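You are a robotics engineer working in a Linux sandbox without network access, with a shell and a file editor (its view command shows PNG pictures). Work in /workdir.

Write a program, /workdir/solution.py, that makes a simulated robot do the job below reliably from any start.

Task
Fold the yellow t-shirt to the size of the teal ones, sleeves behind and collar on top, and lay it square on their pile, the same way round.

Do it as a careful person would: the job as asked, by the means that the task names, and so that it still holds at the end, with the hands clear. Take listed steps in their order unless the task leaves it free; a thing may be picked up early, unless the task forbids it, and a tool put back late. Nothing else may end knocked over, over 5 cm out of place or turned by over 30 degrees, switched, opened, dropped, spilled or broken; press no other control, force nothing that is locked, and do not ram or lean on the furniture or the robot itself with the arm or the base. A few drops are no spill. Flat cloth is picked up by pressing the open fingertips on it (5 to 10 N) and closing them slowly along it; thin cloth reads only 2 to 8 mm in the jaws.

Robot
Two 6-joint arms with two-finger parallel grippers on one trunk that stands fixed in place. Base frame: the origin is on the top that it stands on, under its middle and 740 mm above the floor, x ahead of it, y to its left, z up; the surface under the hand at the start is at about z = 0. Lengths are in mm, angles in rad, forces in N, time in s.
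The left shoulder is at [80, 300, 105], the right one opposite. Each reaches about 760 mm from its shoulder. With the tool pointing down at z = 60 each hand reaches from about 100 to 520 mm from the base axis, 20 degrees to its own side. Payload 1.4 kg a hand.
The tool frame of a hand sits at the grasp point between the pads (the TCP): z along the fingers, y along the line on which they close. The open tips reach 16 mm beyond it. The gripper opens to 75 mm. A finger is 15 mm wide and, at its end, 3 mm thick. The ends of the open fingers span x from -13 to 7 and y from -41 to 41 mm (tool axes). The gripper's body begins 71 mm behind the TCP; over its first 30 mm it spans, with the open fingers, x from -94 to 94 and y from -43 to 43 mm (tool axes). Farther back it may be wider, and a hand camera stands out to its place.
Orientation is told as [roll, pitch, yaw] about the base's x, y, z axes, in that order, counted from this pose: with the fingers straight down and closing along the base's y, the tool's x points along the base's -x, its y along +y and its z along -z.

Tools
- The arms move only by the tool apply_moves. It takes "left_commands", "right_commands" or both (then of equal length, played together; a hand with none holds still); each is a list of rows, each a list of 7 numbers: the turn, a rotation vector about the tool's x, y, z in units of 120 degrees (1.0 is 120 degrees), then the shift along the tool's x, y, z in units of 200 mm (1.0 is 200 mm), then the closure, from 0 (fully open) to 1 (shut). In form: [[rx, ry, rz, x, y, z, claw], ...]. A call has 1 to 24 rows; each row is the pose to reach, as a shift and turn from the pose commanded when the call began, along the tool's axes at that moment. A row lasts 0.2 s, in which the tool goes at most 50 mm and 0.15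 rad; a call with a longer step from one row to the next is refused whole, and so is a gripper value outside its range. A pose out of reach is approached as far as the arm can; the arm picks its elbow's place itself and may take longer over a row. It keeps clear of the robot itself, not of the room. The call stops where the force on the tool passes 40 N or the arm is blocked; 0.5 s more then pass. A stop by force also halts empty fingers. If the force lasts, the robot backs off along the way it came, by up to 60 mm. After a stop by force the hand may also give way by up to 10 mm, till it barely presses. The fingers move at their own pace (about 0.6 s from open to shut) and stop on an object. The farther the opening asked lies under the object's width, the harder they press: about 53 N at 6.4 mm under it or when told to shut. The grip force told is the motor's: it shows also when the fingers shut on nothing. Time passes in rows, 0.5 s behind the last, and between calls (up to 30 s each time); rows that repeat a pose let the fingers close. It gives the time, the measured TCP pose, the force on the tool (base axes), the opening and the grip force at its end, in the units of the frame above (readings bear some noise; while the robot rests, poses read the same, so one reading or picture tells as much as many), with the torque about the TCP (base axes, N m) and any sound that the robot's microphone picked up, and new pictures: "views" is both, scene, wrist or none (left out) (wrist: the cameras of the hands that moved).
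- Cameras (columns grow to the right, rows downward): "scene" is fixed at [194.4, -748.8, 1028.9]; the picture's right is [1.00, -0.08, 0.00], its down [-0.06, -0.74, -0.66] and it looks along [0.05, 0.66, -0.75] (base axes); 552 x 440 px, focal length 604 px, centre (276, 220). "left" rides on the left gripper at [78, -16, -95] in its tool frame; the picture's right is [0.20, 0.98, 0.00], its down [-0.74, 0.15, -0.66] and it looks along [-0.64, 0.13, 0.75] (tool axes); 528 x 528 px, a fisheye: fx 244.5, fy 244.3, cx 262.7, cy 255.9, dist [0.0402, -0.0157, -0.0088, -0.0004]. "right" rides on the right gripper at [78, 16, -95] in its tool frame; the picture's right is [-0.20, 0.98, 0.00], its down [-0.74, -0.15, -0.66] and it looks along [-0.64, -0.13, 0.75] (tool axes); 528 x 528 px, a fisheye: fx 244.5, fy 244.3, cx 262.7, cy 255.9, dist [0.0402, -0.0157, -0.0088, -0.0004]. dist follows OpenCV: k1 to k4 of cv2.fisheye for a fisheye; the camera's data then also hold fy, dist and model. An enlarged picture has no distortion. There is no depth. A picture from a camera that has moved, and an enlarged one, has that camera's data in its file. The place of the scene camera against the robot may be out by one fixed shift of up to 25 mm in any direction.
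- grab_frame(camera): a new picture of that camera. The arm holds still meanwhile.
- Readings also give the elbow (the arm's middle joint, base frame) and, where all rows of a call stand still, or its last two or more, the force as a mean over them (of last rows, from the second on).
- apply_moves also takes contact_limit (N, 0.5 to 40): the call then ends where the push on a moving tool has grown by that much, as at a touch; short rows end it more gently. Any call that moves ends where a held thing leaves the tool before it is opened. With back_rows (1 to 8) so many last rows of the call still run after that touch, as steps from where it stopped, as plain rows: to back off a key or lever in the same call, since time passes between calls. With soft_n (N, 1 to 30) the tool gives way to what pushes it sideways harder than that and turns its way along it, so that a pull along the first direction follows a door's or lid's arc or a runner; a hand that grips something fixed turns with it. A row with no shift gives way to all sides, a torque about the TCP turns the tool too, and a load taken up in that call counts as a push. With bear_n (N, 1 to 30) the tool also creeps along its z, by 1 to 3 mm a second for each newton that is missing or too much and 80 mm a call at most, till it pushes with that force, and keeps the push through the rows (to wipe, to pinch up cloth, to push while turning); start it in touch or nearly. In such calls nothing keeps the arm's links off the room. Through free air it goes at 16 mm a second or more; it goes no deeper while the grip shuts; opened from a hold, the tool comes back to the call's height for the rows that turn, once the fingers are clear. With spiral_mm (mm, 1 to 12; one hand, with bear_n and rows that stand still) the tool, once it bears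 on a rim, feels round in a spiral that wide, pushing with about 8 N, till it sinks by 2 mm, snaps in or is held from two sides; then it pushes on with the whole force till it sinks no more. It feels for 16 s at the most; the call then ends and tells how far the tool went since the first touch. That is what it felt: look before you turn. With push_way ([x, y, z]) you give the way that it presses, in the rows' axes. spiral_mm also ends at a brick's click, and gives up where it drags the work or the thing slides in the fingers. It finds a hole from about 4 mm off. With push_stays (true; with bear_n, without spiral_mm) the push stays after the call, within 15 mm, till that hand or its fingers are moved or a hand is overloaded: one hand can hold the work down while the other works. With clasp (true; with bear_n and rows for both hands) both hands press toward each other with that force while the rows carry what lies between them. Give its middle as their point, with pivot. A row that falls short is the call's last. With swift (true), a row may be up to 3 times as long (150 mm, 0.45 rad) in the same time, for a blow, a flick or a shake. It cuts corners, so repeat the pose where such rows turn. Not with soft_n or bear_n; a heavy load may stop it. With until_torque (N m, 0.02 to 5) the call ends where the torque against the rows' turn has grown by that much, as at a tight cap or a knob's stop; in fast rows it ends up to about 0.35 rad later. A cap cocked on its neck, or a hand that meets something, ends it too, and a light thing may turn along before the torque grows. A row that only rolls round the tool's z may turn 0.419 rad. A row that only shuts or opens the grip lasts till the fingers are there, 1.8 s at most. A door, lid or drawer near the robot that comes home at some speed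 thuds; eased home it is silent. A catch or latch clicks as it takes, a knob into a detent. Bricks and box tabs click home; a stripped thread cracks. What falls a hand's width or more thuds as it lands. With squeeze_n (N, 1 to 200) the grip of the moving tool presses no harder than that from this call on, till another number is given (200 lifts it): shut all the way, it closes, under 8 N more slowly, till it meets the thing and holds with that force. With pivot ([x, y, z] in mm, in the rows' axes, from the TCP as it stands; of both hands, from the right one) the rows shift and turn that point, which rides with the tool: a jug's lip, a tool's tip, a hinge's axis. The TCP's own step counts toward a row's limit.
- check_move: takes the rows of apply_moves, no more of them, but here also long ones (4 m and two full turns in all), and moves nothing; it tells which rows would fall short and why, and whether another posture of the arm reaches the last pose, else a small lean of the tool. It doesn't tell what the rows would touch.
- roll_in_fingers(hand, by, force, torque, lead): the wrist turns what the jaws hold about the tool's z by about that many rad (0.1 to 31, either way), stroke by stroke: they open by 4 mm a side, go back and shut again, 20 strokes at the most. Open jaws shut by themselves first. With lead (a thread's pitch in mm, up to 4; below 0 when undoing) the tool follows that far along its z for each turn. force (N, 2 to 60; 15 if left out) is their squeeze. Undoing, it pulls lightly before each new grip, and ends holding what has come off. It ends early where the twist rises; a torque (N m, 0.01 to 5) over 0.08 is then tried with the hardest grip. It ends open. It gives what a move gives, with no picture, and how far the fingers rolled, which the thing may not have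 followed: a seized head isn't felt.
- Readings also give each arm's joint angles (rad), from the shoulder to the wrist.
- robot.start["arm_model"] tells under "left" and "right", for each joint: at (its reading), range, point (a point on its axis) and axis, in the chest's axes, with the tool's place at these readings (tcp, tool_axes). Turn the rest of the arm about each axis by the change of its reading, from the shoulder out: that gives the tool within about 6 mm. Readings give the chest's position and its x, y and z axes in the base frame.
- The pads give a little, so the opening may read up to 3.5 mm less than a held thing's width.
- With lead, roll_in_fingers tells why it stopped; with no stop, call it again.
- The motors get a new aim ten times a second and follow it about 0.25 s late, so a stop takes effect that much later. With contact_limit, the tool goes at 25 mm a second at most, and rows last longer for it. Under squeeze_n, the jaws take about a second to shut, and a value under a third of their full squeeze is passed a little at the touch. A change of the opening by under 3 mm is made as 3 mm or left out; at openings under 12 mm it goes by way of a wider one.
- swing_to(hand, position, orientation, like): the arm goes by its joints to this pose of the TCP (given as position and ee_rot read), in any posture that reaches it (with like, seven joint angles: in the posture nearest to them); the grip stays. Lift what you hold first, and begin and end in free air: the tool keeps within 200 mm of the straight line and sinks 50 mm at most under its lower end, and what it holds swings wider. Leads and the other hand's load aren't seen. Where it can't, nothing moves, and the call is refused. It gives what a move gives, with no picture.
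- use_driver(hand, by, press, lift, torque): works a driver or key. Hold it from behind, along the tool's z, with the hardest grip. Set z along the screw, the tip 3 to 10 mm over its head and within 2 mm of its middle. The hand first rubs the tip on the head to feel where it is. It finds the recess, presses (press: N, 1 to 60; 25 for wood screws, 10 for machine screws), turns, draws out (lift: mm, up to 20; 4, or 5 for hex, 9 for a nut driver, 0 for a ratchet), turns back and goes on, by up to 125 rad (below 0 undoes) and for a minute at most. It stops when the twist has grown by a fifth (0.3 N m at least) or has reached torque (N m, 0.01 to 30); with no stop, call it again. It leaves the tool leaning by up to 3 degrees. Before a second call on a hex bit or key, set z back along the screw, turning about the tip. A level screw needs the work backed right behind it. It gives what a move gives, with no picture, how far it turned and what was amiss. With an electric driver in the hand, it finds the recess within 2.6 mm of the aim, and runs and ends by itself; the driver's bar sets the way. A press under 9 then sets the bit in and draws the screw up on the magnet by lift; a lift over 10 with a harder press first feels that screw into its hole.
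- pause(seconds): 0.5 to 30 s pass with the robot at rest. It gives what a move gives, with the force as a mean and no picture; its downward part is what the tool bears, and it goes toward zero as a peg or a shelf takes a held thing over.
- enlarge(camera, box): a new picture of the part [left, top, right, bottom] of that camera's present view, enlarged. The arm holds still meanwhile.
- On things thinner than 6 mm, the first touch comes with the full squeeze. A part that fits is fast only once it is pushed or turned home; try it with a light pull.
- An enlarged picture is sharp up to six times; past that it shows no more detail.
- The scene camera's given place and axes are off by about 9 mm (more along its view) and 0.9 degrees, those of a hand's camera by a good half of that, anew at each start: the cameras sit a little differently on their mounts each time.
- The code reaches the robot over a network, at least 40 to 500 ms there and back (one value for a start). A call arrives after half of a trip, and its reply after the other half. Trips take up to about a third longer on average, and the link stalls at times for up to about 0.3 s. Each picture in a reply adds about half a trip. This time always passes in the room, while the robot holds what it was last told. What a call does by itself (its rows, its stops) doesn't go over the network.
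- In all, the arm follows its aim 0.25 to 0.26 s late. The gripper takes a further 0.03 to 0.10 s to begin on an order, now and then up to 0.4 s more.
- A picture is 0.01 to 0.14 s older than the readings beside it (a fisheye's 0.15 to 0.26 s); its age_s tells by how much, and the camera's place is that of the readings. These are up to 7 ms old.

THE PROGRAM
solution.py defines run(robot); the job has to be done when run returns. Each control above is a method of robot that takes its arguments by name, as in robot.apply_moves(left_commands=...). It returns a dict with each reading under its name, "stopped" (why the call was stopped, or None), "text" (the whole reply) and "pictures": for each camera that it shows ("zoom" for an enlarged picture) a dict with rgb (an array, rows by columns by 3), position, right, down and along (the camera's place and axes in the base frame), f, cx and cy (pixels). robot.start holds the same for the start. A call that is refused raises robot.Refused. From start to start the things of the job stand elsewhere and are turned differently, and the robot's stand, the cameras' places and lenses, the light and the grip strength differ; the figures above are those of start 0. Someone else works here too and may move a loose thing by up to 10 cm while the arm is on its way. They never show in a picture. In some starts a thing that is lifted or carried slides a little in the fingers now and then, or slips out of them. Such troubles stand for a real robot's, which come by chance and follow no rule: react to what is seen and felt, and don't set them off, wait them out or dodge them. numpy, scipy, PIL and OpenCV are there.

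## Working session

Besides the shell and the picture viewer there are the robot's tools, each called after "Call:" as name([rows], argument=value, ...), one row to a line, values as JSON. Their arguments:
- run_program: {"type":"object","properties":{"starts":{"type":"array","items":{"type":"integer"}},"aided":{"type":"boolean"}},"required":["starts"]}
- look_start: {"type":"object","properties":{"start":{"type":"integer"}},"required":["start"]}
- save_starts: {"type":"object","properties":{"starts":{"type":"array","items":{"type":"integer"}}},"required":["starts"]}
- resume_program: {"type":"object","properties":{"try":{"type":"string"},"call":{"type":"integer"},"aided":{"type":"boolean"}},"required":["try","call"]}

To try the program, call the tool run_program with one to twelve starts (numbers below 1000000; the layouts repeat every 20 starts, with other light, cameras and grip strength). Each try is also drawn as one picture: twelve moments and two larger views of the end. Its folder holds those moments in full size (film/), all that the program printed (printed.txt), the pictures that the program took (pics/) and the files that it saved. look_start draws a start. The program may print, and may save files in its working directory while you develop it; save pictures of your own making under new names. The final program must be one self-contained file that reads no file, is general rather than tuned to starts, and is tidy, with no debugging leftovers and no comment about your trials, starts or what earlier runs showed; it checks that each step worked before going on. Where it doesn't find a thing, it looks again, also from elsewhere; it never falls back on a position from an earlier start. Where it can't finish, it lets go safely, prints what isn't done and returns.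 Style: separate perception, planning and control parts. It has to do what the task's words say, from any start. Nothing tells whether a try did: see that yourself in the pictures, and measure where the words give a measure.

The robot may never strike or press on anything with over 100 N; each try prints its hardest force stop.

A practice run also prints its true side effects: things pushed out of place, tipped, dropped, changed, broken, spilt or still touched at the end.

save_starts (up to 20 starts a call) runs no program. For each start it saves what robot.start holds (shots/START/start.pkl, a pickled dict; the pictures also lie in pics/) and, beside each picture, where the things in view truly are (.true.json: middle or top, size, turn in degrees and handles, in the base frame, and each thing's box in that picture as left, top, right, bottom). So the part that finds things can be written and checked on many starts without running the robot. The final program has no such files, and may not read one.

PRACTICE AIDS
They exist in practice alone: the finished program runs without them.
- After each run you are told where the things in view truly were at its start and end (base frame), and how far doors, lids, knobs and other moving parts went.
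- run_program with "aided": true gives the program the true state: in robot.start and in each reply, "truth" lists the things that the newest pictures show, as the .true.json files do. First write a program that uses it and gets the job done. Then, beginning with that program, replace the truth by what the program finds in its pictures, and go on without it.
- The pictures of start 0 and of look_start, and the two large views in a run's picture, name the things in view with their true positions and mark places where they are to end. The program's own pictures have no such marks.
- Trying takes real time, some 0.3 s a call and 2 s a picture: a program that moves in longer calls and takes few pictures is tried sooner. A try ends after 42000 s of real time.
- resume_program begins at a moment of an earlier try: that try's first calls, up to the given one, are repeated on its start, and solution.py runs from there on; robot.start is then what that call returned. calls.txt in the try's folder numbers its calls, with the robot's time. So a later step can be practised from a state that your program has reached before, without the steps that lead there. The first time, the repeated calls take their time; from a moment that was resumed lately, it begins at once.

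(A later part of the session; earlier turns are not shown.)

```bash
cd /workdir; cat src/c_percept.py; cat src/h_skills.py
```

```text
# --------------------------------------------------------------------------------------
# Perception: the shirt and the pile
# --------------------------------------------------------------------------------------

SHIRT_LENGTH, SHIRT_WIDTH, SLEEVE_REACH = 430.0, 322.0, 222.0  # the reach is from its middle line
SHIRT_AREA = 140e3
PRINT_DROP, PRINT_AREA = 160.0, 3400.0  # the drop is from the collar's tips to the print's middle
COLLAR_ARC = (62.0, 57.0)  # depth and half the width of the collar's seam
PILE_TOP, PACKET_RISE = 51.0, 14.0  # the rise is that of a folded shirt's outline over what it lies on


class TopView:
    """Hand-camera pictures laid on a level plane, one cell for each CELL mm; rows run along x, columns along y."""

    CELL = 1.5
    CORNER = np.array([10.0, -480.0])
    SHAPE = (380, 800)

    def __init__(self, views, z=0.0, strict=False):
        """With strict, a cell counts as yellow only if it does in every view: tall folds then cast no false outline."""
        self.z, cells = z, self.place(np.stack(np.indices(self.SHAPE), -1))
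        points = np.dstack([cells, np.full(self.SHAPE, z)])
        colours, weights = [], []
        for view in views:
            pixels = view.project(points).astype(np.float32)
            seen = cv2.remap(view.hidden, pixels, None, cv2.INTER_NEAREST, borderValue=1) == 0
            colour = cv2.remap(view.rgb, pixels, None, cv2.INTER_LINEAR).astype(np.float32)
            grey = colour[seen & (np.ptp(colour, axis=2) < 0.3 * colour.max(2)) & (colour.min(2) > 90)]
            colours.append(colour / (np.median(grey, 0) if len(grey) > 500 else 200.0))
            rays = points - view.position
            weights.append(seen * (1e5 * np.abs(rays[..., 2]) / np.linalg.norm(rays, axis=2) ** 3) ** 2)
        colours, weights = np.array(colours), np.array(weights)
        self.seen = weights.sum(0) > 0
        self.colour = (colours * weights[..., None]).sum(0) / (weights.sum(0)[..., None] + 1e-12)
        self.yellow = self._yellow(self.colour)
        if strict:
            self.yellow = np.where(weights > 0, self._yellow(colours), self.yellow).min(0)

    @staticmethod
    def _yellow(colour):
        r, g, b = np.moveaxis(colour, -1, 0)
        return (np.minimum((r + g) / 2, r) - b) / (np.maximum(r, g) + 0.1)

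    def place(self, cells):
        return self.CORNER + self.CELL * np.asarray(cells)

    @cached_property
    def shirt(self):
        return self._shape(self.yellow, 0.3)

    @cached_property
    def pile(self):
        r, g, b = np.moveaxis(self.colour, -1, 0)
        return self._shape((np.minimum(g, 1.3 * b) - r - 2 * np.maximum(b - 1.15 * g, 0)) / (g + 0.1), 0.3)

    @cached_property
    def printed(self):
        """Places of the cells that show the red print on the shirt's chest."""
        r, g, _ = np.moveaxis(self.colour, -1, 0)
        cloth, hue = self._cloth(3), g / (r + 1e-3)
        red = cloth & (hue < 0.84 * np.median(hue[cloth])) & (r > 0.55 * np.median(r[cloth]))
        return self.place(np.argwhere(red & (cv2.blur(red.astype(np.float32), (21, 21)) > 0.08)))

    @property
    def print_share(self):
        return len(self.printed) * self.CELL ** 2 / PRINT_AREA

    def print_middle(self, axis):
        axes = np.c_[axis, across(axis)]
        return axes @ np.percentile(self.printed @ axes, [1, 99], axis=0).mean(0)

    @cached_property
    def furrows(self):
        """For each cell of the shirt, by what share it is darker than those round it: seams, creases and letters."""
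        red = cv2.GaussianBlur(self.colour[..., 0], (0, 0), 1.0)
        filled = cv2.morphologyEx(red, cv2.MORPH_CLOSE, cv2.getStructuringElement(cv2.MORPH_ELLIPSE, (9, 9)))
        return (1 - red / (filled + 1e-3)) * self._cloth(5)

    def collar(self, near, axis):
        """The middle of the arc that the collar's seam draws near that place, or None if none shows."""
        angles, steps = np.linspace(-1.3, 1.3, 27), np.arange(-50.0, 51.0, 2.0)
        arc = np.c_[-np.cos(angles), np.sin(angles)] * COLLAR_ARC @ [axis, across(axis)]
        middles = near + np.array(list(itertools.product(steps, steps)))
        on, beside = (sample(np.minimum(self.furrows, 0.06), ((middles[:, None] + line - self.CORNER) / self.CELL)[..., ::-1])
                      for line in (arc, 1.12 * arc))
        scores = (on - beside).mean(1)
        return middles[scores.argmax()] if scores.max() > 0.025 else None

    def creased_area(self, collar, axis):
        """The area of the furrows that belong neither to the print nor to the collar and shoulders."""
        axes = np.c_[axis, across(axis)]
        cells = (self.place(np.argwhere((self.furrows > 0.07) & self._cloth(9))) - collar) @ axes
        low, high = np.percentile((self.printed - collar) @ axes, [1, 99], axis=0)
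        plain = ((cells < low - 7) | (cells > high + 7)).any(1) & (np.linalg.norm(cells, axis=1) > 70) & (cells[:, 0] < -45)
        return np.count_nonzero(plain) * self.CELL ** 2

    def change_since(self, earlier, spots):
        """The area that has turned from shirt to table since an earlier view, or near the spots the other way."""
        bare = self.seen & (self.yellow < 0.15) & (self.colour.min(2) > 0.55)
        clear = cv2.dilate(earlier._cloth(1).astype(np.uint8), np.ones((29, 29))) == 0
        covered = self.place(np.argwhere(self._cloth(3) & clear & earlier.seen))
        near = np.linalg.norm(covered[:, None] - spots, axis=2).min(1) < 55
        return (np.count_nonzero(bare & earlier._cloth(21)) + np.count_nonzero(near)) * self.CELL ** 2

    def _cloth(self, margin):
        return cv2.erode((self.yellow > 0.3).astype(np.uint8), np.ones((margin, margin))) > 0

    def _shape(self, score, level):
        """The largest patch where the score passes the level, or None."""
        mask = (cv2.GaussianBlur(score.astype(np.float32), (0, 0), 0.7) > level).astype(np.uint8)
        mask = cv2.morphologyEx(mask, cv2.MORPH_CLOSE, np.ones((3, 3)))
        contours = cv2.findContours(mask, cv2.RETR_EXTERNAL, cv2.CHAIN_APPROX_NONE)[0]
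        largest = max(contours, key=cv2.contourArea, default=None)
        if largest is None or cv2.contourArea(largest) * self.CELL ** 2 < 5000:
            return None
        return Outline(self.place(largest[:, 0, ::-1]))


class Outline:
    """A closed outline, counter-clockwise, with a point every STEP mm."""

    STEP = 2.0

    def __init__(self, points):
        points = gaussian_filter1d(np.asarray(points, float), 1.2, axis=0, mode="wrap")
        signed = np.sum(across(points) * np.roll(points, -1, 0)) / 2
        points = np.vstack([points, points[:1]])[::1 if signed > 0 else -1]
        gone = np.r_[0, np.cumsum(np.linalg.norm(np.diff(points, axis=0), axis=1))]
        self.points = np.array([np.interp(np.arange(0, gone[-1], self.STEP), gone, c) for c in points.T]).T
        self.normals = -across(unit(np.roll(self.points, -3, 0) - np.roll(self.points, 3, 0)))
        self.area = abs(signed)

    def depth(self, point):
        """How far inside the outline a point lies; negative outside."""
        return cv2.pointPolygonTest(self.points.astype(np.float32), tuple(map(float, point)), True)

    def corners(self, reach=22.0, widest=2.2):
        """Convex corners: their tip and the way into the cloth."""
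        k = round(reach / self.STEP)
        ahead, behind = (unit(np.roll(self.points, s, 0) - self.points) for s in (-k, k))
        angle = np.arctan2((across(ahead) * behind).sum(1), (ahead * behind).sum(1)) % (2 * math.pi)
        tips = np.nonzero((angle == minimum_filter1d(angle, k + 1, mode="wrap")) & (angle < widest))[0]
        return [(self.points[i], unit(ahead[i] + behind[i])) for i in tips]

    def extremes(self):
        """The points that lie furthest in eight directions, each with the way back."""
        ways = direction(np.linspace(0, 2 * math.pi, 8, endpoint=False)).T
        return [(self.points[np.argmax(self.points @ way)], -way) for way in ways]

    def inward(self, point, reach=40.0):
        """The way into the cloth from a point of the outline."""
        return unit(self.points[np.linalg.norm(self.points - point, axis=1) < reach].mean(0) - point)

    def exit(self, origin, way):
        """How far a ray from inside runs till it last leaves the outline."""
        offset = self.points - origin
        side, along = offset @ across(way), offset @ way
        crossings = along[(side * np.roll(side, 1) <= 0) & (along > 0)]
        return crossings.max(initial=0.0)

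    def side(self, outward):
        """The straight side that faces about that way: its middle, its outward normal and its length."""
        facing = self.normals @ outward
        points = self.points[facing >= min(np.sort(facing)[-8], 0.8)]
        normals = np.array([direction(heading(outward) + a) for a in np.linspace(-0.35, 0.35, 71)])
        offsets = points @ normals.T
        support = (np.abs(offsets[:, None] - offsets[::3]) < 3).sum(0)
        i, j = np.unravel_index(support.argmax(), support.shape)
        points = points[np.abs(offsets[:, j] - offsets[3 * i, j]) < 4]
        normal = np.linalg.svd(points - points.mean(0))[2][1]
        return points.mean(0), normal * np.sign(normal @ outward), len(points) * self.STEP


@dataclass
class Oblong:
    """A flat piece of cloth: the middle of its lower end, the way to its collar, its length and its width."""
    foot: np.ndarray
    axis: np.ndarray
    length: float
    width: float

    def at(self, along, leftward=0.0):
        return self.foot + along * self.axis + leftward * across(self.axis)

    def measure(self, points):
        """How far along and how far leftward points lie."""
        return (points - self.foot) @ np.c_[self.axis, across(self.axis)]


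@dataclass
class Half(Oblong):
    """The shirt folded across, collar on top; its foot is on the fold."""
    hem: float  # how far from the fold the lower layers reach, beside the right shoulder


def oblong_of(outline, axis):
    """Fits the two long sides and the lower end of an outline whose collar lies about that way."""
    (a, normal_a, length_a), (b, normal_b, length_b) = (outline.side(s * across(axis)) for s in (1, -1))
    axis = -across(unit(normal_a * length_a - normal_b * length_b))
    end = outline.side(-axis)[0]
    foot = (a + b) / 2 + (end - (a + b) / 2) @ axis * axis
    return Oblong(foot, axis, np.percentile((outline.points - foot) @ axis, 99.5), (a - b) @ across(axis))


def pile_of(outline):
    """The top one of the folded shirts, if it shows whole; its collar is at the end with the notch."""
    if outline is None:
        return None
    box = cv2.boxPoints(cv2.minAreaRect(outline.points.astype(np.float32))).astype(float)
    lengthwise = max(box[1] - box[0], box[2] - box[1], key=np.linalg.norm)
    notches = {s: outline.depth(box.mean(0) + s * lengthwise / 2) for s in (1, -1)}
    pile = oblong_of(outline, unit(lengthwise) * min(notches, key=notches.get))
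    whole = pile.width > 0.45 * SHIRT_WIDTH and pile.length > 0.45 * SHIRT_LENGTH
    return pile if whole and outline.area > 0.88 * pile.width * pile.length else None


def hem_of(outline, axis):
    """The hem, as an oblong of no length, if the shirt ends in one with its collar about that way."""
    middle, outward, straight = outline.side(-axis)
    hem = Oblong(middle, -outward, 0.0, 0.0)
    along, leftward = hem.measure(outline.points).T
    ends = leftward[along < 25]
    hem.foot, hem.width = hem.at(0.0, (ends.max() + ends.min()) / 2), np.ptp(ends)
    return hem if abs(hem.width + 8 - SHIRT_WIDTH) < 40 and straight > 0.5 * hem.width and along.min() > -15 else None


def hems_of(outline, slack):
    """Straight edges of about the hem's length between two square corners, as oblongs of no length."""
    found = []
    for (a, into_a), (b, into_b) in itertools.permutations(outline.corners(reach=40.0, widest=2.1), 2):
        width, along = np.linalg.norm(b - a), unit(b - a)
        inward = across(along)
        if abs(width + 8 - SHIRT_WIDTH) > slack or min(into_a @ (inward + along), into_b @ (inward - along)) < 1.25:
            continue
        if max(abs(outline.depth(p)) for p in np.linspace(a, b, 12)) < 0.55 * slack:
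            found.append(Oblong((a + b) / 2, inward, 0.0, width))
    return found


def flat_of(top, axis):
    """The shirt, if it lies flat and face up with its collar about that way.

    Its place is taken from the print and the side seams, since the hem may curl."""
    if top.shirt.area < 0.83 * SHIRT_AREA or top.print_share < 0.7:
        return None
    axis = oblong_of(top.shirt, axis).axis
    foot = top.print_middle(axis) + (PRINT_DROP - SHIRT_LENGTH) * axis
    left, right = (top.shirt.exit(foot + 0.45 * SHIRT_LENGTH * axis, s * across(axis)) for s in (1, -1))
    if abs(left + right - SHIRT_WIDTH) > 28:
        return None
    return Oblong(foot + (left - right) / 2 * across(axis), axis, SHIRT_LENGTH, left + right)


def half_of(top, axis):
    """The shirt, if it lies neatly folded across with its collar about that way."""
    middle, outward, width = top.shirt.side(-axis)
    if top.print_share < 0.7 or width < 0.75 * SHIRT_WIDTH:
        return None
    half = Half(middle, -outward, 0.0, width, 0.0)
    along, leftward = half.measure(top.print_middle(half.axis))
    if abs(leftward) > 8:
        half.foot = half.at(0.0, leftward)
    half.length, half.hem = along + PRINT_DROP, top.shirt.exit(half.at(0.0, -0.3 * SHIRT_WIDTH), half.axis)
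    even = max(abs(2 * reach - SHIRT_LENGTH) for reach in (half.length, half.hem)) < 36
    return half if even and half.hem > half.length - 12 else None


def faults_of(top, pile):
    """What keeps the folded shirt on the pile from being neat, in words."""
    if top.shirt is None or top.print_share < 0.7:
        return ["its front does not lie on top of the pile"]
    collar = top.collar(pile.at(pile.length - 8), pile.axis)
    if collar is None:
        return ["its collar does not show"]
    middle = np.array([pile.length / 2, 0.0])
    outward = np.array([[1, 0], [-1, 0], [0, 1], [0, -1]])
    reaches = (pile.measure(top.shirt.points) - middle) @ outward.T
    facing = pile.measure(pile.foot + top.shirt.normals) @ outward.T
    edges = np.array([np.percentile(reach[way >= min(way.max(), 0.7)], 60) for reach, way in zip(reaches.T, facing.T)])
    excess = edges - np.repeat([pile.length + 4, pile.width + 6], 2) / 2
    collar_off = pile.measure(collar) - middle - (edges[0] - 5, edges[2:] @ (0.5, -0.5))
    checks = {"its edges are off the pile's": np.abs(excess).max() > 19 or top.pile is not None,
              "its size is not the pile's": np.abs(excess[::2] + excess[1::2]).max() > 17,
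              "a part of it sticks out": (reaches.max(0) - edges).max() > 15,
              "it is not square": top.shirt.area < 0.88 * edges[:2].sum() * edges[2:].sum(),
              "it is creased": top.creased_area(collar, pile.axis) > 200,
              "its collar is out of place": np.abs(collar_off).max() > 21}
    return [fault for fault, found in checks.items() if found]
OWN_SIDE_VIEWS = np.array([[-0.2, -0.25, 1.95, 1.32, 1.11, 0.83], [-0.08, -0.08, 0.71, 1.44, 1.12, 1.94]])
CROSS_VIEWS = np.array([[1.17, -0.26, 2.11, 1.24, 2.22, -1.47], [1.0, 0.19, 1.5, 0.54, 1.16, -0.72],
                        [0.98, 0.17, 1.37, 1.31, 1.28, 1.48], [0.87, 0.21, 0.65, 1.2, 1.46, 1.93]])
SHIRT_VIEW = {LEFT: np.array([-0.25, -0.08, 0.71, 1.44, 1.12, 1.94]), RIGHT: CROSS_VIEWS[-1]}
PILE_VIEW = {LEFT: SHIRT_VIEW[LEFT], RIGHT: OWN_SIDE_VIEWS[-1]}
OTHER_VIEW = {LEFT: SHIRT_VIEW[RIGHT], RIGHT: SHIRT_VIEW[LEFT]}


class Skills:
    """Looking, pinching, carrying and letting go."""

    HELD = (1.2, 15.0)  # openings of shut jaws with cloth in them
    TAUT = 24.0  # the cloth is too taut where it keeps the hands so much closer than they are told to be
    SETTLING_ROWS = 6

    def __init__(self, robot):
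        self.arms = Arms(robot)
        self.kinematics = self.arms.kinematics
        self.calibration = None

    def calibrate(self):
        """Takes the calibration's pictures and returns the share of them that agree with its solution."""
        arms, self.calibration = self.arms, Calibration(self.kinematics)
        for hand, arm in self.kinematics.items():
            self.calibration.add_fingertips(View(arms.robot.start, hand, arm))
        postures = [{hand: view for hand in HANDS} for view in OWN_SIDE_VIEWS]
        for hand, other in (HANDS, HANDS[::-1]):
            postures += [{hand: view, other: PARK} for view in CROSS_VIEWS]
        wide, others = [], []
        for posture in postures:
            arms.travel({hand: self.kinematics[hand].true_angles(q) for hand, q in posture.items()}, opening=0.0)
            arms.wait(self.SETTLING_ROWS)
            arms.send(views="wrist")
            for hand, q in posture.items():
                if q is not PARK:
                    (wide if q[2] < 1.0 else others).append(View(arms.reply, hand, self.kinematics[hand]))
        arms.fall_in_step()
        return self.calibration.solve(wide, others)

    def _go(self, goals, opening):
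        for posture in free_way(self.kinematics, self.arms.aims(), goals):
            self.arms.travel(posture, opening=opening)

    def _views(self):
        self.arms.wait(self.SETTLING_ROWS)
        self.arms.send(views="wrist")
        return [self.calibration.view(self.arms.reply, hand) for hand in HANDS]

    def look(self, posture):
        """The left and the right camera's view from this posture."""
        self._go({hand: self.kinematics[hand].true_angles(q) for hand, q in posture.items()}, 0.0)
        views = self._views()
        if not self.arms.in_step:
            self.arms.fall_in_step()
        return views

    def approach(self, course, opening):
        """Brings the open hands high over the pinch points. Returns the hands that cannot follow the course."""
        try:
            self._go({hand: hold.high for hand, hold in course.holds.items()}, opening)
            self.arms.send()
        except Trouble:
            self.look(SHIRT_VIEW)
            return HANDS
        return self.arms.rehearse(course.sketch(Arms.ROWS_PER_CALL))

    def hover(self, course):
        """Comes down to just over the pinch points, and returns the views from there."""
        self.arms.travel({hand: hold.hover for hand, hold in course.holds.items()}, pace=1.2)
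        return self._views()

    def pinch(self, course, rows):
        """Presses the open fingertips on the cloth, by aiming as far under it as the arms give, and closes them."""
        def pressing(share):
            return {hand: hold.path[0] + share * hold.give for hand, hold in course.holds.items()}

        arms = self.arms
        arms.travel({hand: 0.72 * hold.path[0] + 0.28 * hold.hover for hand, hold in course.holds.items()}, pace=0.5)
        for share, pace in (0.0, 0.16), (0.3, 0.16), (1.0, 0.35):
            arms.travel(pressing(share), pace=pace)
        arms.wait(2)
        arms.travel(pressing(0.8), pace=1, opening=0.0, least=rows)
        arms.wait(2)
        arms.send()
        arms.travel(pressing(0.0), pace=1)
        self._check_hold(course, "caught no cloth")

    def _check_hold(self, course, fault):
        for hand in course.hands:
            if not self.HELD[0] < self.arms.width(hand) < self.HELD[1]:
                raise Trouble(f"the {hand} hand {fault}")

    def carry(self, course):
        """Follows the course and lays the cloth down. Checks at each rest that it is held, and not too taut."""
        arms, last = self.arms, len(course.stations) - 1
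        try:
            for k in range(1, last):
                station = course.stations[k]
                arms.queue(course.leg(k), station.pace)
                if station.rest:
                    arms.wait(station.rest)
                    arms.send()
                    self._check_hold(course, "lost the cloth")
                    span = math.dist(*map(arms.tip, HANDS))
                    if span < station.span - self.TAUT and k < last - 1:
                        course = course.narrowed(span)
        except Trouble:
            self._break_off(course)
            raise
        arms.travel(arms.aims(), pace=1, opening=28.0)
        arms.wait(1)
        arms.queue(course.leg(last), course.stations[last].pace)
        self._rise()

    def _break_off(self, course):
        """Goes along the course to where the cloth first hangs free, and from there puts it on the table."""
        arms = self.arms
        hanging = next(k for k, station in enumerate(course.stations) if station.rest)
        with suppress(Trouble):
            arms.queue(course.way_to(hanging, arms.aims()), 0.8)
            arms.send()
        station = course.stations[hanging]
        for goal in trail_out(replace(station, span=min(station.span, 260.0)), 210.0):
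            with suppress(Trouble):
                arms.shift({hand: at_height(goal.end(hand), goal.z) - arms.tip(hand) for hand in course.hands}, goal.pace)
                arms.send()

    def let_go(self):
        self.arms.travel(self.arms.aims(), pace=1, opening=36.0)
        self.arms.wait(1)
        self._rise()
        with suppress(Trouble):
            self.arms.send()

    def _rise(self):
        self.arms.shift({hand: 30 * UP for hand in HANDS}, pace=0.4)
        self.arms.shift({hand: np.array([25.0, 0.0, 90.0]) for hand in HANDS}, pace=1)
```

```bash
cd /workdir; cat src/g_control.py; cat src/e_motion.py; cat dev/logbot.py
```

```text
# --------------------------------------------------------------------------------------
# Control
# --------------------------------------------------------------------------------------

class Arms:
    """Plays joint paths on the two arms. Paths are queued as rows and sent together."""

    ROW_STEP, ROW_TURN, ROWS_PER_CALL = 47.0, 0.14, 24

    def __init__(self, robot):
        self.robot, self.reply = robot, robot.start
        chest = np.array(robot.start["chest position"])
        self.kinematics = {hand: Kinematics(robot.start["arm_model"][hand], chest) for hand in HANDS}
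        self.sent = {hand: self.readings(hand) for hand in HANDS}
        self.rows = {hand: [np.r_[self.sent[hand], FULL_OPENING]] for hand in HANDS}  # readings to reach, opening
        self.swift = False
        self.in_step = False  # whether self.sent is exactly what the robot was last told

    def readings(self, hand):
        return np.array(self.reply[hand + "_joint angles"])[JOINTS]

    def tip(self, hand):
        """Where the fingertips are."""
        arm = self.kinematics[hand]
        return arm.tip(arm.true_angles(self.readings(hand)))

    def width(self, hand):
        return self.reply[hand + "_gripper_width"]

    def aims(self):
        """The joint angles at the end of what is queued."""
        return {hand: arm.true_angles(self.rows[hand][-1][:6]) for hand, arm in self.kinematics.items()}

    def queue(self, paths, pace=1.0, opening=None, least=1):
        """Adds rows along dense joint paths of equal length; pace 1 is the fastest plain move."""
        paths = {hand: np.array([self.rows[hand][-1][:6], *map(self.kinematics[hand].aim_for, path)])
                 for hand, path in paths.items()}
        effort = 1e-6
        for hand, path in paths.items():
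            places, axes = map(np.array, zip(*map(self.kinematics[hand].nominal.forward, path)))
            turns = Rotation.from_matrix(axes[:-1].transpose(0, 2, 1) @ axes[1:]).magnitude()
            steps = np.linalg.norm(np.diff(places, axis=0), axis=1)
            effort = np.maximum(effort, np.maximum(steps / (self.ROW_STEP * pace),
                                                   turns / (self.ROW_TURN * max(pace, 1))))
        effort = np.r_[0, np.cumsum(effort)]
        share = np.linspace(0, 1, max(math.ceil(effort[-1]), least) + 1)[1:]
        for hand in HANDS:
            last = self.rows[hand][-1]
            rows = np.tile(last, (len(share), 1))
            if hand in paths:
                rows[:, :6] = np.array([np.interp(share * effort[-1], effort, joint) for joint in paths[hand].T]).T
                if opening is not None:
                    rows[:, 6] += share * (opening - last[6])
            self.rows[hand] += list(rows)
        self.swift |= pace > 1

    def wait(self, rows):
        for hand in HANDS:
            self.rows[hand] += self.rows[hand][-1:] * rows

    def travel(self, goals, pace=2.4, opening=None, least=1):
        """Goes to postures along straight lines in joint space."""
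        aims = self.aims()
        self.queue({hand: np.linspace(aims[hand], q, 17)[1:] for hand, q in goals.items()}, pace, opening, least)

    def shift(self, shifts, pace=0.5, opening=None, least=1):
        """Shifts the fingertips a short way; the tools lean outward where reach demands it."""
        paths = {}
        for hand, q in self.aims().items():
            if hand in shifts:
                arm = self.kinematics[hand]
                yaw, lean = yaw_and_lean(arm.forward(q)[1])
                points = arm.tip(q) + np.linspace(0, 1, 9)[:, None] * shifts[hand]
                azimuth = arm.azimuth(points)
                roll = wrap(yaw - azimuth[0])
                yaws = azimuth + np.clip(roll + azimuth[0] - azimuth, min(roll, -ROLL_LIMIT), max(roll, ROLL_LIMIT))
                paths[hand] = sweep(arm, points, yaws, np.tile(lean, (9, 1)))[0][1:]
        self.queue(paths, pace, opening, least)

    def send(self, views=None):
        """Plays what is queued; raises Trouble where that is cut short."""
        queued, self.rows = self.rows, {hand: rows[-1:] for hand, rows in self.rows.items()}
        swift, self.swift = self.swift, False
        count = len(queued[LEFT]) - 1
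        for part in np.array_split(np.arange(1, count + 1), math.ceil(count / self.ROWS_PER_CALL)):
            call = {hand + "_commands": [self._command(hand, queued[hand][k]) for k in part] for hand in HANDS}
            if views and part[-1] == count:
                call["views"] = views
            try:
                self.reply = self.robot.apply_moves(swift=swift, **call)
            except self.robot.Refused as refusal:
                self._lose_step(f"a move was refused: {refusal}")
            self.sent = {hand: queued[hand][part[-1]][:6] for hand in HANDS}
            if self.reply["stopped"]:
                self._lose_step(self.reply["stopped"])
            if "out of reach" in self.reply["text"]:
                self._lose_step("a hand fell short of its aim")

    def rehearse(self, paths):
        """The hands that the robot says would fall short on these paths. Nothing moves."""
        call = {}
        for hand, path in paths.items():
            opening = self.rows[hand][-1][6]
            rows = np.array([self._command(hand, np.r_[self.kinematics[hand].aim_for(q), opening]) for q in path])
            for before, turn in zip(rows[:, :3], rows[1:, :3]):  # a turn past a half goes on the same way round
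                turn[:] = min(turn, turn - 3 * unit(turn), key=lambda choice: math.dist(choice, before))
            call[hand + "_commands"] = rows.tolist()
        try:
            text = self.robot.check_move(**call)["text"]
        except self.robot.Refused:
            return []
        return [hand for hand in HANDS if f"{hand} hand would fall short" in text]

    def _lose_step(self, why):
        """Drops the rest of the path, so that the next one starts from where the arms are."""
        self.in_step = False
        for hand in HANDS:
            self.sent[hand] = self.readings(hand)
            self.rows[hand] = [np.r_[self.sent[hand], self.width(hand) if self.width(hand) > 15 else 0.0]]
        raise Trouble(why)

    def _command(self, hand, row):
        (place, axes), (goal, goal_axes) = map(self.kinematics[hand].nominal.forward, (self.sent[hand], row[:6]))
        turn = Rotation.from_matrix(axes.T @ goal_axes).as_rotvec() / math.radians(120)
        closure = float(np.clip(1 - row[6] / FULL_OPENING, 0, 1))
        return [*turn.tolist(), *(axes.T @ (goal - place) / 200).tolist(), closure]

    def fall_in_step(self):
        """Repeats the present aim as an absolute command, so that later relative ones start from a known pose."""
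        for hand in HANDS:
            place, axes = self.kinematics[hand].nominal.forward(self.sent[hand])
            try:
                self.reply = self.robot.swing_to(hand=hand, position=place.tolist(), orientation=to_rpy(axes).tolist())
            except self.robot.Refused:
                return
        self.in_step = True


# --------------------------------------------------------------------------------------
# Planning: arm paths
# --------------------------------------------------------------------------------------

ROLL_LIMIT = 1.95
HOVER = 45.0
PINCH_FORCE = 8.0
WRIST_LENGTH = 170.0
SAFE_GAP = 28.0
GUARD_GAP = 20.0  # the like for the arms as they are read, which is what the robot's own guard goes by
FINGER_ROOM = 28.0  # from a pinch on the table to the pile
PARK = np.array([-0.6, -0.3, 1.3, 1.4, 1.57, 0.0])

# An arm's hull as rods: link (upper arm, forearm, wrist, tool), both ends in that link's axes, radius.
HULL = np.array([[0, -5, 0, -5, -5, 0, 260, 50], [1, -75, 45, 5, -60, 0, 250, 50], [1, 0, 0, 0, -40, 0, 80, 78],
                 [2, 20, -5, 0, 75, 0, -55, 30], [2, 75, 5, -80, -10, 5, -60, 30],
                 [3, -35, -25, -140, -95, 0, -110, 6], [3, -100, 25, -60, 85, -35, -110, 5],
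                 [3, 95, -5, -105, 55, -10, -160, 4], [3, -10, 10, 20, -60, -5, -100, 5],
                 [3, -90, -45, -65, -15, 55, -65, 7], [3, -15, -50, -70, 0, -20, 16, 5],
                 [3, 5, 40, -60, -5, 30, 16, 4]])
BALLS = np.linspace(HULL[:, 1:4], HULL[:, 4:7], 5, axis=1).reshape(-1, 3)
BALL_LINKS, BALL_RADII = np.repeat(HULL[:, 0], 5), np.repeat(HULL[:, 7], 5)
BALL_BODY = (BALL_LINKS == 2) | (BALL_LINKS == 3) & (BALLS[:, 2] < -50)


def hull(arm, q):
    """Centres of the balls that cover an arm in this posture."""
    shoulder, elbow, knuckle, _, tcp, tool = arm.chain(q)
    turn = about(2, -arm.side * q[0])
    pitches = np.cumsum(q[1:4]) - (0, 0, math.pi)
    axes = np.array([turn @ about(1, pitch) for pitch in pitches] + [tool]) * (1, arm.side, 1)
    return np.array([shoulder, elbow, knuckle, tcp])[BALL_LINKS] + np.einsum("nij,nj->ni", axes[BALL_LINKS], BALLS)


def gap_between(left, right):
    """The least gap between two arms' hulls, over any number of moments."""
    squares = (left ** 2).sum(-1)[..., None] + (right ** 2).sum(-1)[..., None, :] - 2 * left @ right.swapaxes(-1, -2)
    return (np.sqrt(np.maximum(squares, 0)) - BALL_RADII[:, None] - BALL_RADII).min()


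def gap_to_trunk(arm, balls):
    """The least gap of the wrist and hand to the trunk's pole and to the arm's own shoulder."""
    outer, radii = balls[..., BALL_LINKS > 1, :], BALL_RADII[BALL_LINKS > 1]
    pole = np.linalg.norm(outer[..., :2], axis=-1) - 35
    shoulder = np.hypot(np.linalg.norm(outer[..., :2] - arm.base, axis=-1), np.maximum(outer[..., 2] - 200, 0)) - 40
    return (np.minimum(pole, shoulder) - radii).min()


def distance_to_pile(pile, points):
    offsets = points[..., :2] - pile.at(pile.length / 2)
    beside = np.abs(offsets @ np.c_[pile.axis, across(pile.axis)]) - (pile.length / 2 + 10, pile.width / 2 + 10)
    return np.linalg.norm(np.maximum(np.concatenate([beside, points[..., 2:] - PILE_TOP], -1), 0), axis=-1)


def gap_to_pile(pile, balls):
    """The least gap of the wrist and hand, fingers aside, to the pile."""
    return (distance_to_pile(pile, balls[..., BALL_BODY, :]) - BALL_RADII[BALL_BODY]).min()


def sweep(arm, points, yaws, leans):
    """Joint path through dense points. The tool keeps the given leans, but for what reach demands on top.

    Also returns the path's cost."""
    radial = unit(points[:, :2] - arm.base)
    extra = 0.06 * np.arange(-12, 37)
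    cost = 100 * arm.reach(points[:, None], attitude(yaws[:, None], leans[:, None] + extra[:, None] * radial[:, None]))[1]
    cost += 0.04 * np.abs(extra) * (1 + 20 * (points[:, 2:] < points[-1, 2] + 15))
    change = 10 * (extra[:, None] - extra) ** 2
    total, back = 1e6 * np.abs(extra), []
    for row in cost[1:]:
        options = total + change
        back.append(options.argmin(1))
        total = options.min(1) + row
    chosen = [total.argmin()]
    for step in reversed(back):
        chosen.append(step[chosen[-1]])
    smooth = np.convolve(np.pad(extra[chosen[::-1]], 1, "edge"), np.ones(3) / 3, "valid")
    path, strain = arm.reach(points, attitude(yaws, leans + smooth[:, None] * radial))
    return path, 0.02 * total.min() + 100 * max(strain.max() - 0.03, 0)


def raised(arm, q, rise):
    """The posture with the fingertips so much higher."""
    yaw, lean = yaw_and_lean(arm.forward(q)[1])
    return sweep(arm, arm.tip(q) + np.linspace(0, rise, 6)[:, None] * UP, np.full(6, yaw), np.tile(lean, (6, 1)))[0][-1]


def either_face(*swerves):
    """These swerves, and the same with the hand turned half round."""
    return [flip + swerve for flip in (0, math.pi) for swerve in swerves]


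def crowding(gap, safe):
    return max(safe - gap, 0) ** 2 / 100


@dataclass
class Bar:
    """The line between the two hands' fingertips, as a station on their way."""
    middle: np.ndarray
    z: float
    heading: float  # from the right hand to the left
    span: float
    pace: float = 0.8  # on the way here
    rest: int = 0  # rows to wait here
    tilts: tuple = (0.0, 0.0)  # how far each hand's fingers point to the bar's right

    @classmethod
    def between(cls, points, z, **more):
        line = points[LEFT] - points[RIGHT]
        return cls((points[LEFT] + points[RIGHT]) / 2, z, heading(line), float(np.linalg.norm(line)), **more)

    def end(self, hand):
        return np.asarray(self.middle) + direction(self.heading) * self.span / (2 if hand == LEFT else -2)


@dataclass(eq=False)
class Hold:
    """One way for a hand to pinch the cloth and carry it."""
    swerve: float
    high: np.ndarray  # the posture from which it comes down
    hover: np.ndarray
    give: np.ndarray  # the joints' deflection when it presses on the cloth
    path: np.ndarray
    cost: float
    hulls: np.ndarray  # along the way, as the arm is
    read_hulls: np.ndarray  # and as it is read


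class Course:
    """Joint paths for both hands from a pinch at the first station through all the others.

    The jaws close across the bar, or turned from that by as small a swerve as reach and the other arm allow.
    A hand that is given no swerves to choose from stays parked."""

    def __init__(self, kinematics, stations, pile, swerves):
        self.kinematics, self.stations, self.pile = kinematics, stations, pile
        self.hands = list(swerves)
        pinches = np.array([at_height(stations[0].end(hand), stations[0].z) for hand in swerves])
        if distance_to_pile(pile, pinches[pinches[:, 2] < PILE_TOP]).min(initial=math.inf) < FINGER_ROOM:
            raise OutOfReach("the fingers would come down on the pile")
        table = np.array([[*s.middle, s.z, s.heading, s.span, *s.tilts] for s in stations])
        table[:, 3] = np.unwrap(table[:, 3])
        lengths = np.linalg.norm(np.diff(table, axis=0) * (1, 1, 1, 200, 0.5, 70, 70), axis=1)
        counts = np.ceil(lengths / 18 + 1e-6).astype(int)
        self.marks = np.r_[0, np.cumsum(counts)]
        self.table = np.array([np.interp(np.arange(self.marks[-1] + 1), self.marks, column) for column in table.T]).T
        self.options = {hand: list(self._holds(hand, swerves[hand])) if hand in swerves else [self._parked(hand)]
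                        for hand in HANDS}
        self._choose()

    def narrowed(self, span):
        """The course with the same pinch, on which the hands part by no more than this span."""
        stations = [*self.stations[:2], *(replace(station, span=min(station.span, span)) for station in self.stations[2:])]
        return Course(self.kinematics, stations, self.pile, {hand: [self.holds[hand].swerve] for hand in self.hands})

    def _choose(self):
        self.cost = math.inf
        for left, right in sorted(itertools.product(*self.options.values()), key=lambda pair: pair[0].cost + pair[1].cost):
            cost = left.cost + right.cost
            if cost >= self.cost:
                break
            cost += max(crowding(gap_between(left.hulls, right.hulls), SAFE_GAP + 10),
                        crowding(gap_between(left.read_hulls, right.read_hulls), GUARD_GAP + 10))
            if cost < self.cost:
                self.cost, self.holds = cost, {LEFT: left, RIGHT: right}
        if self.cost > 12:
            raise OutOfReach("the hands cannot take the cloth that way")
        self.paths = {hand: hold.path for hand, hold in self.holds.items()}

    def rule_out(self, hands):
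        """Chooses anew, without the ways in which these hands were to pinch."""
        for hand in hands:
            self.options[hand] = [hold for hold in self.options[hand] if hold.hover is not self.holds[hand].hover]
        self._choose()

    def _parked(self, hand):
        hulls = hull(self.kinematics[hand], PARK)
        return Hold(0.0, PARK, PARK, np.zeros(6), np.tile(PARK, (len(self.table), 1)), 0.0, hulls, hulls)

    def _holds(self, hand, swerves):
        arm, table = self.kinematics[hand], self.table
        along = direction(table[:, 3]).T
        inward, tilts = along * (-1 if hand == LEFT else 1), -across(along) * table[:, 5 + HANDS.index(hand), None]
        points = np.c_[table[:, :2] - inward * table[:, 4:5] / 2, table[:, 2]]
        settled = np.clip(np.arange(len(points)) / 8, 0, 1)[:, None]
        aloft = np.interp(np.arange(len(points)), (self.marks[1], len(points) / 2), (0, 1))
        for swerve, spread in itertools.product(swerves, (0.0, 0.3, 0.6)):
            yaw = table[0, 3] + (swerve if hand == LEFT else -swerve)
            leans = np.linspace(-0.75, 0.75, 31)[:, None] * direction(yaw)
            axes = attitude(yaw, leans + tilts[0])
            hovers, strain = arm.reach(points[0] + HOVER * UP, axes)
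            touches, more_strain = arm.reach(points[0], axes)
            k = np.argmin(100 * (strain + more_strain) + np.linalg.norm(leans - spread * inward[0], axis=1))
            if strain[k] + more_strain[k] > 0.02:
                continue
            hover, give = hovers[k], arm.give(touches[k], -PINCH_FORCE * UP)
            high = raised(arm, hover, 2 * HOVER)
            wished = (1 - settled) * leans[k] + settled * spread * inward + tilts
            azimuth = arm.azimuth(points[:, :2] - 0.5 * WRIST_LENGTH * wished)
            roll = wrap(yaw - azimuth[0]) + table[:, 3] - table[0, 3] - (azimuth - azimuth[0])
            limit = ROLL_LIMIT + (1 - settled[:, 0]) * max(abs(roll[0]) - ROLL_LIMIT, 0)
            for twist in (0.0, 0.5, -0.5):
                held = np.clip(roll + twist * aloft, -limit, limit)
                path, cost = sweep(arm, points, azimuth + held, wished)
                cost += wrap(2 * swerve) ** 2 / 2 + 1.5 * (leans[k] ** 2).sum() + 0.3 * spread + 2 * (roll - held)[-1] ** 2
                if cost < 12:
                    postures = [high, (high + hover) / 2, hover, *path[::3], path[-1]]
                    hulls = np.array([hull(arm, q) for q in postures])
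                    read = np.array([hull(arm.nominal, arm.aim_for(q)) for q in (path[0] + give, *postures)])
                    cost += max(crowding(gap_to_trunk(arm, hulls), SAFE_GAP), crowding(gap_to_trunk(arm, read), GUARD_GAP))
                    cost += crowding(gap_to_pile(self.pile, hulls), SAFE_GAP)
                    yield Hold(swerve, high, hover, give, path, cost, hulls, read)

    def sketch(self, count):
        """So many postures for each hand that stand for the whole course: coming down, pressing and carrying."""
        fill = np.linspace(0, self.marks[-1], count - 2 - len(self.marks)).round().astype(int)
        places = np.union1d(self.marks, fill)[1:]
        return {hand: [(hold.high + hold.hover) / 2, hold.hover, hold.path[0] + hold.give, *hold.path[places]]
                for hand, hold in self.holds.items()}

    def leg(self, k):
        """The paths from station k - 1 to station k."""
        return {hand: path[self.marks[k - 1] + 1:self.marks[k] + 1] for hand, path in self.paths.items()}

    def way_to(self, k, postures):
        """The paths, forward or back, from the place nearest to these postures to station k."""
        here = np.argmin(sum(np.abs(self.paths[hand] - postures[hand]).sum(1) for hand in HANDS))
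        places = np.linspace(here, self.marks[k], abs(here - self.marks[k]) + 1).round().astype(int)
        return {hand: path[places] for hand, path in self.paths.items()}


def free_way(kinematics, starts, goals):
    """Postures to pass, along straight lines in joint space, so that the arms keep clear and the hands stay high."""
    def margin(way):
        hulls, lowest = {}, math.inf
        for hand, arm in kinematics.items():
            stops = [posture[hand] for posture in (starts, *way)]
            path = np.vstack([np.linspace(a, b, 12) for a, b in zip(stops, stops[1:])])
            hulls[hand] = np.array([hull(arm, q) for q in path])
            heights = hulls[hand][:, BALL_LINKS == 3, 2].min(1)
            lowest = min(lowest, heights.min() - min(heights[0], heights[-1], 90) + SAFE_GAP + 10,
                         gap_to_trunk(arm, hulls[hand]) + 10)
        return min(lowest, gap_between(hulls[LEFT], hulls[RIGHT]))

    ways = [[goals]]
    for first, second in (HANDS, HANDS[::-1]):
        ways.append([{first: goals[first], second: starts[second]}, goals])
    for first, second in (HANDS, HANDS[::-1]):
        ways.append([{first: starts[first], second: PARK}, {first: goals[first], second: PARK}, goals])
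    margins = []
    for way in ways:
        margins.append(margin(way))
        if margins[-1] > SAFE_GAP - 5:
            break
    return ways[int(np.argmax(margins))]



import os, re, time, pickle, traceback
np.set_printoptions(precision=2, suppress=True, linewidth=200)


class Logged:
    """Development wrapper: logs every call and keeps the replies."""
    def __init__(self, robot):
        self.robot, self.start, self.Refused = robot, robot.start, robot.Refused
        self.file = open("log.txt", "w"); self.n = 0; self.t0 = time.time(); self.truth = None
        self.keep(robot.start)
    def note(self, *a):
        print(*a, file=self.file, flush=True)
    def keep(self, r):
        if r.get("truth"):
            t = r["truth"]; t = t["things"] if isinstance(t, dict) else t
            self.truth = {**(self.truth or {})}
            for th in t:
                key = th["name"] if "teal" not in th["name"] else "teal%d" % (th["centre"][2] > 30)
                self.truth[key] = th
                if key.startswith("yellow"): self.note("      shirt", {k: v for k, v in th.items() if k not in ("name", "box", "corners")})
        if r.get("pictures"):
            pickle.dump(dict(r), open("r%03d.pkl" % self.n, "wb"))
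    def __getattr__(self, name):
        def call(**k):
            t = time.time(); r = getattr(self.robot, name)(**k); self.n += 1
            rows = len(k.get("left_commands") or k.get("right_commands") or [])
            s = f"{self.n} {name} rows {rows} t={r.get('time')} real {time.time()-t:.0f}/{time.time()-self.t0:.0f} "
            if "left_position" in r:
                for h in HANDS: s += f"| {h[0]} {r[h+'_position']} F{r[h+'_contact_force']} w{r[h+'_gripper_width']} g{r[h+'_grip_force']} "
            extra = [l for l in r["text"].split("\n") if not l.startswith(("left_", "right_", "chest", "time", "left joints", "right joints", "truth"))]
            if name == "check_move": extra = [r["text"][:300]]
            self.note(s, "STOP " + r["stopped"] if r.get("stopped") else "", " | ".join(extra)[:300])
            self.keep(r)
            return r
        return call


def start_number():
    return int(re.search(r"start(\d+)", os.getcwd()).group(1))


plain_run = run
FORCED = []


def run(robot):
    global print
    import builtins
    bot = Logged(robot)
    def print(*a, **k):
        builtins.print(*a, **k)
        if not k: bot.note("   # print", *a)
    globals().update(VARIANTS.get(start_number(), {})); bot.note("   # variant", VARIANTS.get(start_number()))
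    def wrap_method(cls, name, before=None, after=None):
        old = getattr(cls, name)
        def new(self, *a, **k):
            if before: before(self, *a, **k)
            r = old(self, *a, **k)
            if after: after(self, r, *a, **k)
            return r
        setattr(cls, name, new)
    def state(A, *_, **k):
        aims, K = A.aims(), A.kinematics
        bot.note("   # at", *[f"{h[0]} tip {A.tip(h).round()} err {(A.tip(h) - K[h].tip(aims[h])).round()} w {A.width(h)}" for h in HANDS])
    def step(J, r, top):
        move, course = r
        K, st = J.skills.kinematics, move.stations
        bot.note("   # step", move.kind, f"cost {course.cost:.1f} gap {gap_between(*[x.hulls for x in course.holds.values()]):.0f}/{gap_between(*[x.read_hulls for x in course.holds.values()]):.0f}", *[f"{h[0]} {st[0].end(h).round()} swerve {wrap(2 * (yaw_and_lean(K[h].forward(course.paths[h][0])[1])[0] - st[0].heading)) / 2:.2f}" for h in HANDS])
    def seen(J, top):
        bot.note("   # overview", bot.n, "area", round(top.shirt.area), f"print {top.print_share:.2f}", *([flat_of(top, J.last.axis)] if J.last and J.last.kind == FLATTEN else [half_of(top, J.last.axis)] if J.last and J.last.kind == HALVE else []))
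    wrap_method(Arms, "send", after=state)
    wrap_method(Job, "approach", after=step)
    wrap_method(Skills, "approach", after=lambda S, r, *a: r and bot.note("   # ruled out", r))
    wrap_method(Job, "find_shirt", after=seen)
    wrap_method(Job, "find_pile", after=lambda J, r: bot.note("   # pile", J.pile))
    wrap_method(Skills, "calibrate", after=lambda S, r: (bot.note("   # agree", r, S.calibration.table_edge), pickle.dump((S.calibration.errors, S.calibration.table_edge), open("calibration.pkl", "wb"))))
    old_faults = faults_of
    def faults(top, pile):
        found = old_faults(top, pile); bot.note("   # final", bot.n, found)
        if FORCED and not found: return [FORCED.pop()]
        FORCED.clear(); return found
    globals()["faults_of"] = faults
    experiment(bot, wrap_method)
    try:
        plain_run(bot)
        bot.grab_frame(camera="scene")
    except Exception:
        print(traceback.format_exc()[-900:])
    print("sim", bot.n, "calls, real", round(time.time() - bot.t0))
```

```bash
cd /workdir/dev; cat t_after.py t_fin.py t_seq.py seq.sh rv.py; cat t_stk.py
```

```text
# overviews after a given kind of move: python3 t_after.py run kind [starts]
from rv import *
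import re
ims=[];L=[]
for d in sorted(glob.glob(f'/workdir/runs/{sys.argv[1]}_start*'),key=lambda d:int(d.split('start')[-1])):
    r=d.split('/')[-1]; n=r.split('start')[-1]
    if sys.argv[3:] and n not in sys.argv[3:]: continue
    t=open(d+'/log.txt').read(); ks=[]; last=None
    for m in re.finditer(r'# (step|overview|print Looking) (\w+)',t):
        if m.group(1)=='overview':
            if last==sys.argv[2]: ks.append(int(m.group(2)))
            last=None
        else: last=m.group(2)
    if not ks: continue
    R,K,C=load(r)
    for k in ks[:int(os.environ.get('N',9))]:
        T=TopView([C.view(R[max(j for j in R if j<=k)],h) for h in HANDS],3.); im=show(T,(60,570,-170,530)); z=float(os.environ.get('Z',.7))
        ims.append(cv2.resize(np.ascontiguousarray(im),None,fx=z,fy=z,interpolation=cv2.INTER_AREA)); L.append(f'{n}:{k}')
sheet(ims,int(os.environ.get('C',4)),labels=L)
# final views with the pile's outline: python3 t_fin.py run starts...   (n:k picks the k-th final)
from rv import *
import re
def packet(top,pile):
    offsets = pile.measure(top.shirt.points) - (pile.length / 2, 0.0)
    outward = np.array([[1, 0], [-1, 0], [0, 1], [0, -1]])
    reaches, facing = offsets @ outward.T, pile.measure(pile.foot + top.shirt.normals) @ outward.T
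    edges = np.array([np.percentile(reach[way >= min(way.max(), 0.7)], 60) for reach, way in zip(reaches.T, facing.T)])
    c=pile.measure(top.print_middle(pile.axis))-(pile.length/2,0)
    return f'edges(collar,fold,far,near) {(edges-np.repeat([pile.length,pile.width],2)/2).round()} out {(reaches.max(0)-edges).round()} size {edges[:2].sum():.0f}x{edges[2:].sum():.0f} box {reaches.max(0)[:2].sum():.0f}x{reaches.max(0)[2:].sum():.0f} collar {(c+(160-pile.length/2,0)).round()}'
if __name__=='__main__':
  ims=[];L=[]
  for a in sys.argv[2:]:
    n,_,j=a.partition(':'); r=f'{sys.argv[1]}_start{n}'; R,K,C=load(r); t=open(f'/workdir/runs/{r}/log.txt').read(); m=re.findall(r'# final (\d+)',t)
    if not m: continue
    k=int(m[int(j or 0)]); v=C.view(R[max(j for j in R if j<=k)],RIGHT); im=ortho(v,x0=150,x1=490,y0=-350,y1=-10,res=0.9,z=65).copy()
    p=re.findall(r'# pile Oblong\(foot=array\(\[(.*?)\]\), axis=array\(\[(.*?)\]\), length=np.float64\((.*?)\), width=np.float64\((.*?)\)',t[:t.index(f'# final {k}')])[-1]
    o=Oblong(np.array(eval(p[0])),np.array(eval(p[1])),float(p[2]),float(p[3]))
    P=np.array([o.at(a,b*o.width/2) for a,b in((0,1),(0,-1),(o.length,-1),(o.length,1))]); cv2.polylines(im,[(np.c_[-10-P[:,1],490-P[:,0]]/0.9).round().astype(np.int32)],True,(255,0,0),1)
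    ims.append(im); L.append(f'{a} {k}'); top=TopView([v],65); print(a,f'pile {o.length:.0f}x{o.width:.0f}',packet(top,o),len(faults_of(top,o)))
  sheet(ims,4,labels=L)
# all overviews of some runs in order: python3 t_seq.py 014 57 50:9 (from the 9th on)
from rv import *
import re
ims=[];L=[];cols=int(os.environ.get('C',6)); z=float(os.environ.get('Z',.55))
for a in sys.argv[2:]:
    n,_,j=a.partition(':'); r=f'{sys.argv[1]}_start{n}'; t=open(f'/workdir/runs/{r}/log.txt').read(); R,K,C=load(r); items=[]
    for m in re.finditer(r'# overview (\d+)((?:(?!# overview).)*)',t,re.S):
        s=re.search(r'# step (\w+).*? l \[(.*?)\].*? r \[(.*?)\]',m.group(2)); items.append((int(m.group(1)),s))
    lo,_,hi=j.partition('-')
    for k,s in items[int(lo or 0):int(hi) if hi else None]:
        T=TopView([C.view(R[max(j for j in R if j<=k)],h) for h in HANDS],3.)
        im=show(T,(60,570,-170,530),dots=[np.array(list(map(float,s.group(i).split()))) for i in (2,3)] if s else [])
        ims.append(cv2.resize(np.ascontiguousarray(im),None,fx=z,fy=z,interpolation=cv2.INTER_AREA)); L.append(f'{n}:{k} {s.group(1) if s else ""}')
sheet(ims,cols,labels=L)
#!/bin/sh
# step sequence of each run of a batch
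for d in /workdir/runs/$1_start*; do echo -n "${d##*start}: "; grep -E "# (step|final|print Looking|ruled)|STOP" $d/log.txt | sed -E 's/ *# step (\w+).*/\1/; s/ *# final ([0-9]+) (.*)/FINAL\1\2/; s/ *# print Looking again, as (.{0,28}).*/!(\1)/; s/ *# ruled out (.*)/X/; s/^([0-9]+) .*STOP (.{0,50}).*/STOP\1(\2)/' | tr '\n' ' ' | sed -E 's/spread/sp/g; s/flatten/fl/g; s/halve/ha/g; s/turn /tu /g; s/stack/ST/g; s/(X )(X )+/XX /g' | cut -c1-330; echo; done
"""helpers to load a run's views"""
import pickle,glob,sys,os
exec(''.join(open('/workdir/src/'+f).read() for f in('a_geom.py','b_calib.py','c_percept.py','e_motion.py','f_plan.py')))
from PIL import Image, ImageDraw
np.set_printoptions(precision=2,suppress=True,linewidth=220)
def load(run):
    d='/workdir/runs/'+run
    R={int(f[-7:-4]):pickle.load(open(f,'rb')) for f in sorted(glob.glob(d+'/r???.pkl'))}
    st=R[0]; K={h:Kinematics(st['arm_model'][h],np.array(st['chest position'])) for h in HANDS}
    C=Calibration(K)
    for f in ('/cal2.pkl','/calibration.pkl'):
        if os.path.exists(d+f):
            e,edge=pickle.load(open(d+f,'rb'))
            if len(e[LEFT])==17: C._adopt(e); C.table_edge=edge; break
    return R,K,C
def ortho(v,x0=20,x1=560,y0=-130,y1=500,res=1.5,z=0):
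    X,Y=np.meshgrid(np.arange(x1,x0,-res),np.arange(y1,y0,-res),indexing='ij')
    uv=v.project(np.dstack([X,Y,0*X+z])).astype(np.float32)
    return cv2.remap(v.rgb,uv[...,0],uv[...,1],cv2.INTER_CUBIC)
def overviews(R):
    return [k for k,r in R.items() if 'left_joint angles' in r and 'left' in r['pictures'] and 'right' in r['pictures'] and r['right_position'][2]>440 and r['left_position'][2]>490 and abs(r['left_joint angles'][0]+.25)<.1 and r['right_joint angles'][0]>.7]
def sheet(ims,cols,out='/tmp/v.png',labels=None):
    h=max(i.shape[0] for i in ims); w=max(i.shape[1] for i in ims)
    M=np.zeros((h*((len(ims)+cols-1)//cols),w*cols,3),np.uint8)
    for k,i in enumerate(ims):
        i=np.ascontiguousarray(i)
        if labels: cv2.putText(i,str(labels[k]),(4,14),cv2.FONT_HERSHEY_SIMPLEX,0.45,(255,0,255),1)
        M[k//cols*h:k//cols*h+i.shape[0],k%cols*w:k%cols*w+i.shape[1]]=i
    Image.fromarray(M).save(out)
def show(T,box=(20,560,-130,500),zoom=1,lines=(),dots=()):
    im=np.clip(T.colour*190,0,255).astype(np.uint8); im=np.ascontiguousarray(cv2.resize(im,None,fx=zoom,fy=zoom,interpolation=cv2.INTER_CUBIC))
    px=lambda p:(((np.asarray(p)[...,:2]-T.CORNER)/T.CELL+.5)*zoom-.5)[...,::-1]
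    for l in lines: cv2.polylines(im,[(px(l)*16).round().astype(np.int32)],True,(255,0,0),1,cv2.LINE_AA,4)
    for d in dots: cv2.circle(im,tuple(px(d).round().astype(int).tolist()),3,(0,0,255),-1)
    a,b=px([box[0],box[2]]).astype(int),px([box[1],box[3]]).astype(int)
    return im[max(a[1],0):b[1],max(a[0],0):b[0]][::-1,::-1]
from t_plan import *
import pickle
def closest(a,b):
    d=np.linalg.norm(a[:,None]-b,axis=2)-BALL_RADII[:,None]-BALL_RADII; i,j=np.unravel_index(d.argmin(),d.shape); return f'{d.min():.0f}({i//5}.{i%5},{j//5}.{j%5})'
def cases():
    if os.path.exists('/tmp/halves.pkl'): raw=pickle.load(open('/tmp/halves.pkl','rb'))
    else:
        raw=[]
        for d in sorted(glob.glob('/workdir/runs/01[01]_start*')):
            t=open(d+'/log.txt').read(); m=re.search(r'# overview \d+ .*(Half\(.*\))',t)
            if m: raw.append((d.split('/')[-1],m.group(1),repr(pile_in(t))))
        pickle.dump(raw,open('/tmp/halves.pkl','wb'))
    for run,h,p in raw:
        d='/workdir/runs/'+run; st=pickle.load(open(d+'/r000.pkl','rb')); K={h:Kinematics(st['arm_model'][h],np.array(st['chest position'])) for h in HANDS}
        C=Calibration(K); e,edge=pickle.load(open(d+'/calibration.pkl','rb')); C._adopt(e)
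        ev=lambda s:eval(s,{**globals(),'array':np.array})
        yield run[-2:],K,ev(h),ev(p)
class Any(Course):
    def _choose(s):
        try: super()._choose()
        except OutOfReach: pass
        s.paths={h:x.path for h,x in s.holds.items()}
def one(a):
    n,K,half,pile=a; mv=stack(half,pile)
    try: c=Any(K,mv.stations,pile,mv.swerves)
    except Exception as e: return f'{n} none'
    H=c.holds; legs=[closest(*[hull(K[h],getattr(H[h],w)) for h in HANDS]) for w in('high','hover')]+['|']
    for k in range(1,len(c.marks)):
        L=c.leg(k); legs.append(min((closest(hull(K[LEFT],a),hull(K[RIGHT],b)) for a,b in zip(*L.values())),key=lambda s:float(s.split('(')[0])))
    return f'{n} {pile.at(pile.length/2).round()} {heading(-pile.axis):.2f} c{c.cost:.1f} {gaps(K,c)[1:]} {pinches(K,c)} '+' '.join(legs)
if __name__=='__main__':
    from multiprocessing import Pool
    with Pool(2) as P:
        for r in P.imap(one,list(cases())): print(r)
```

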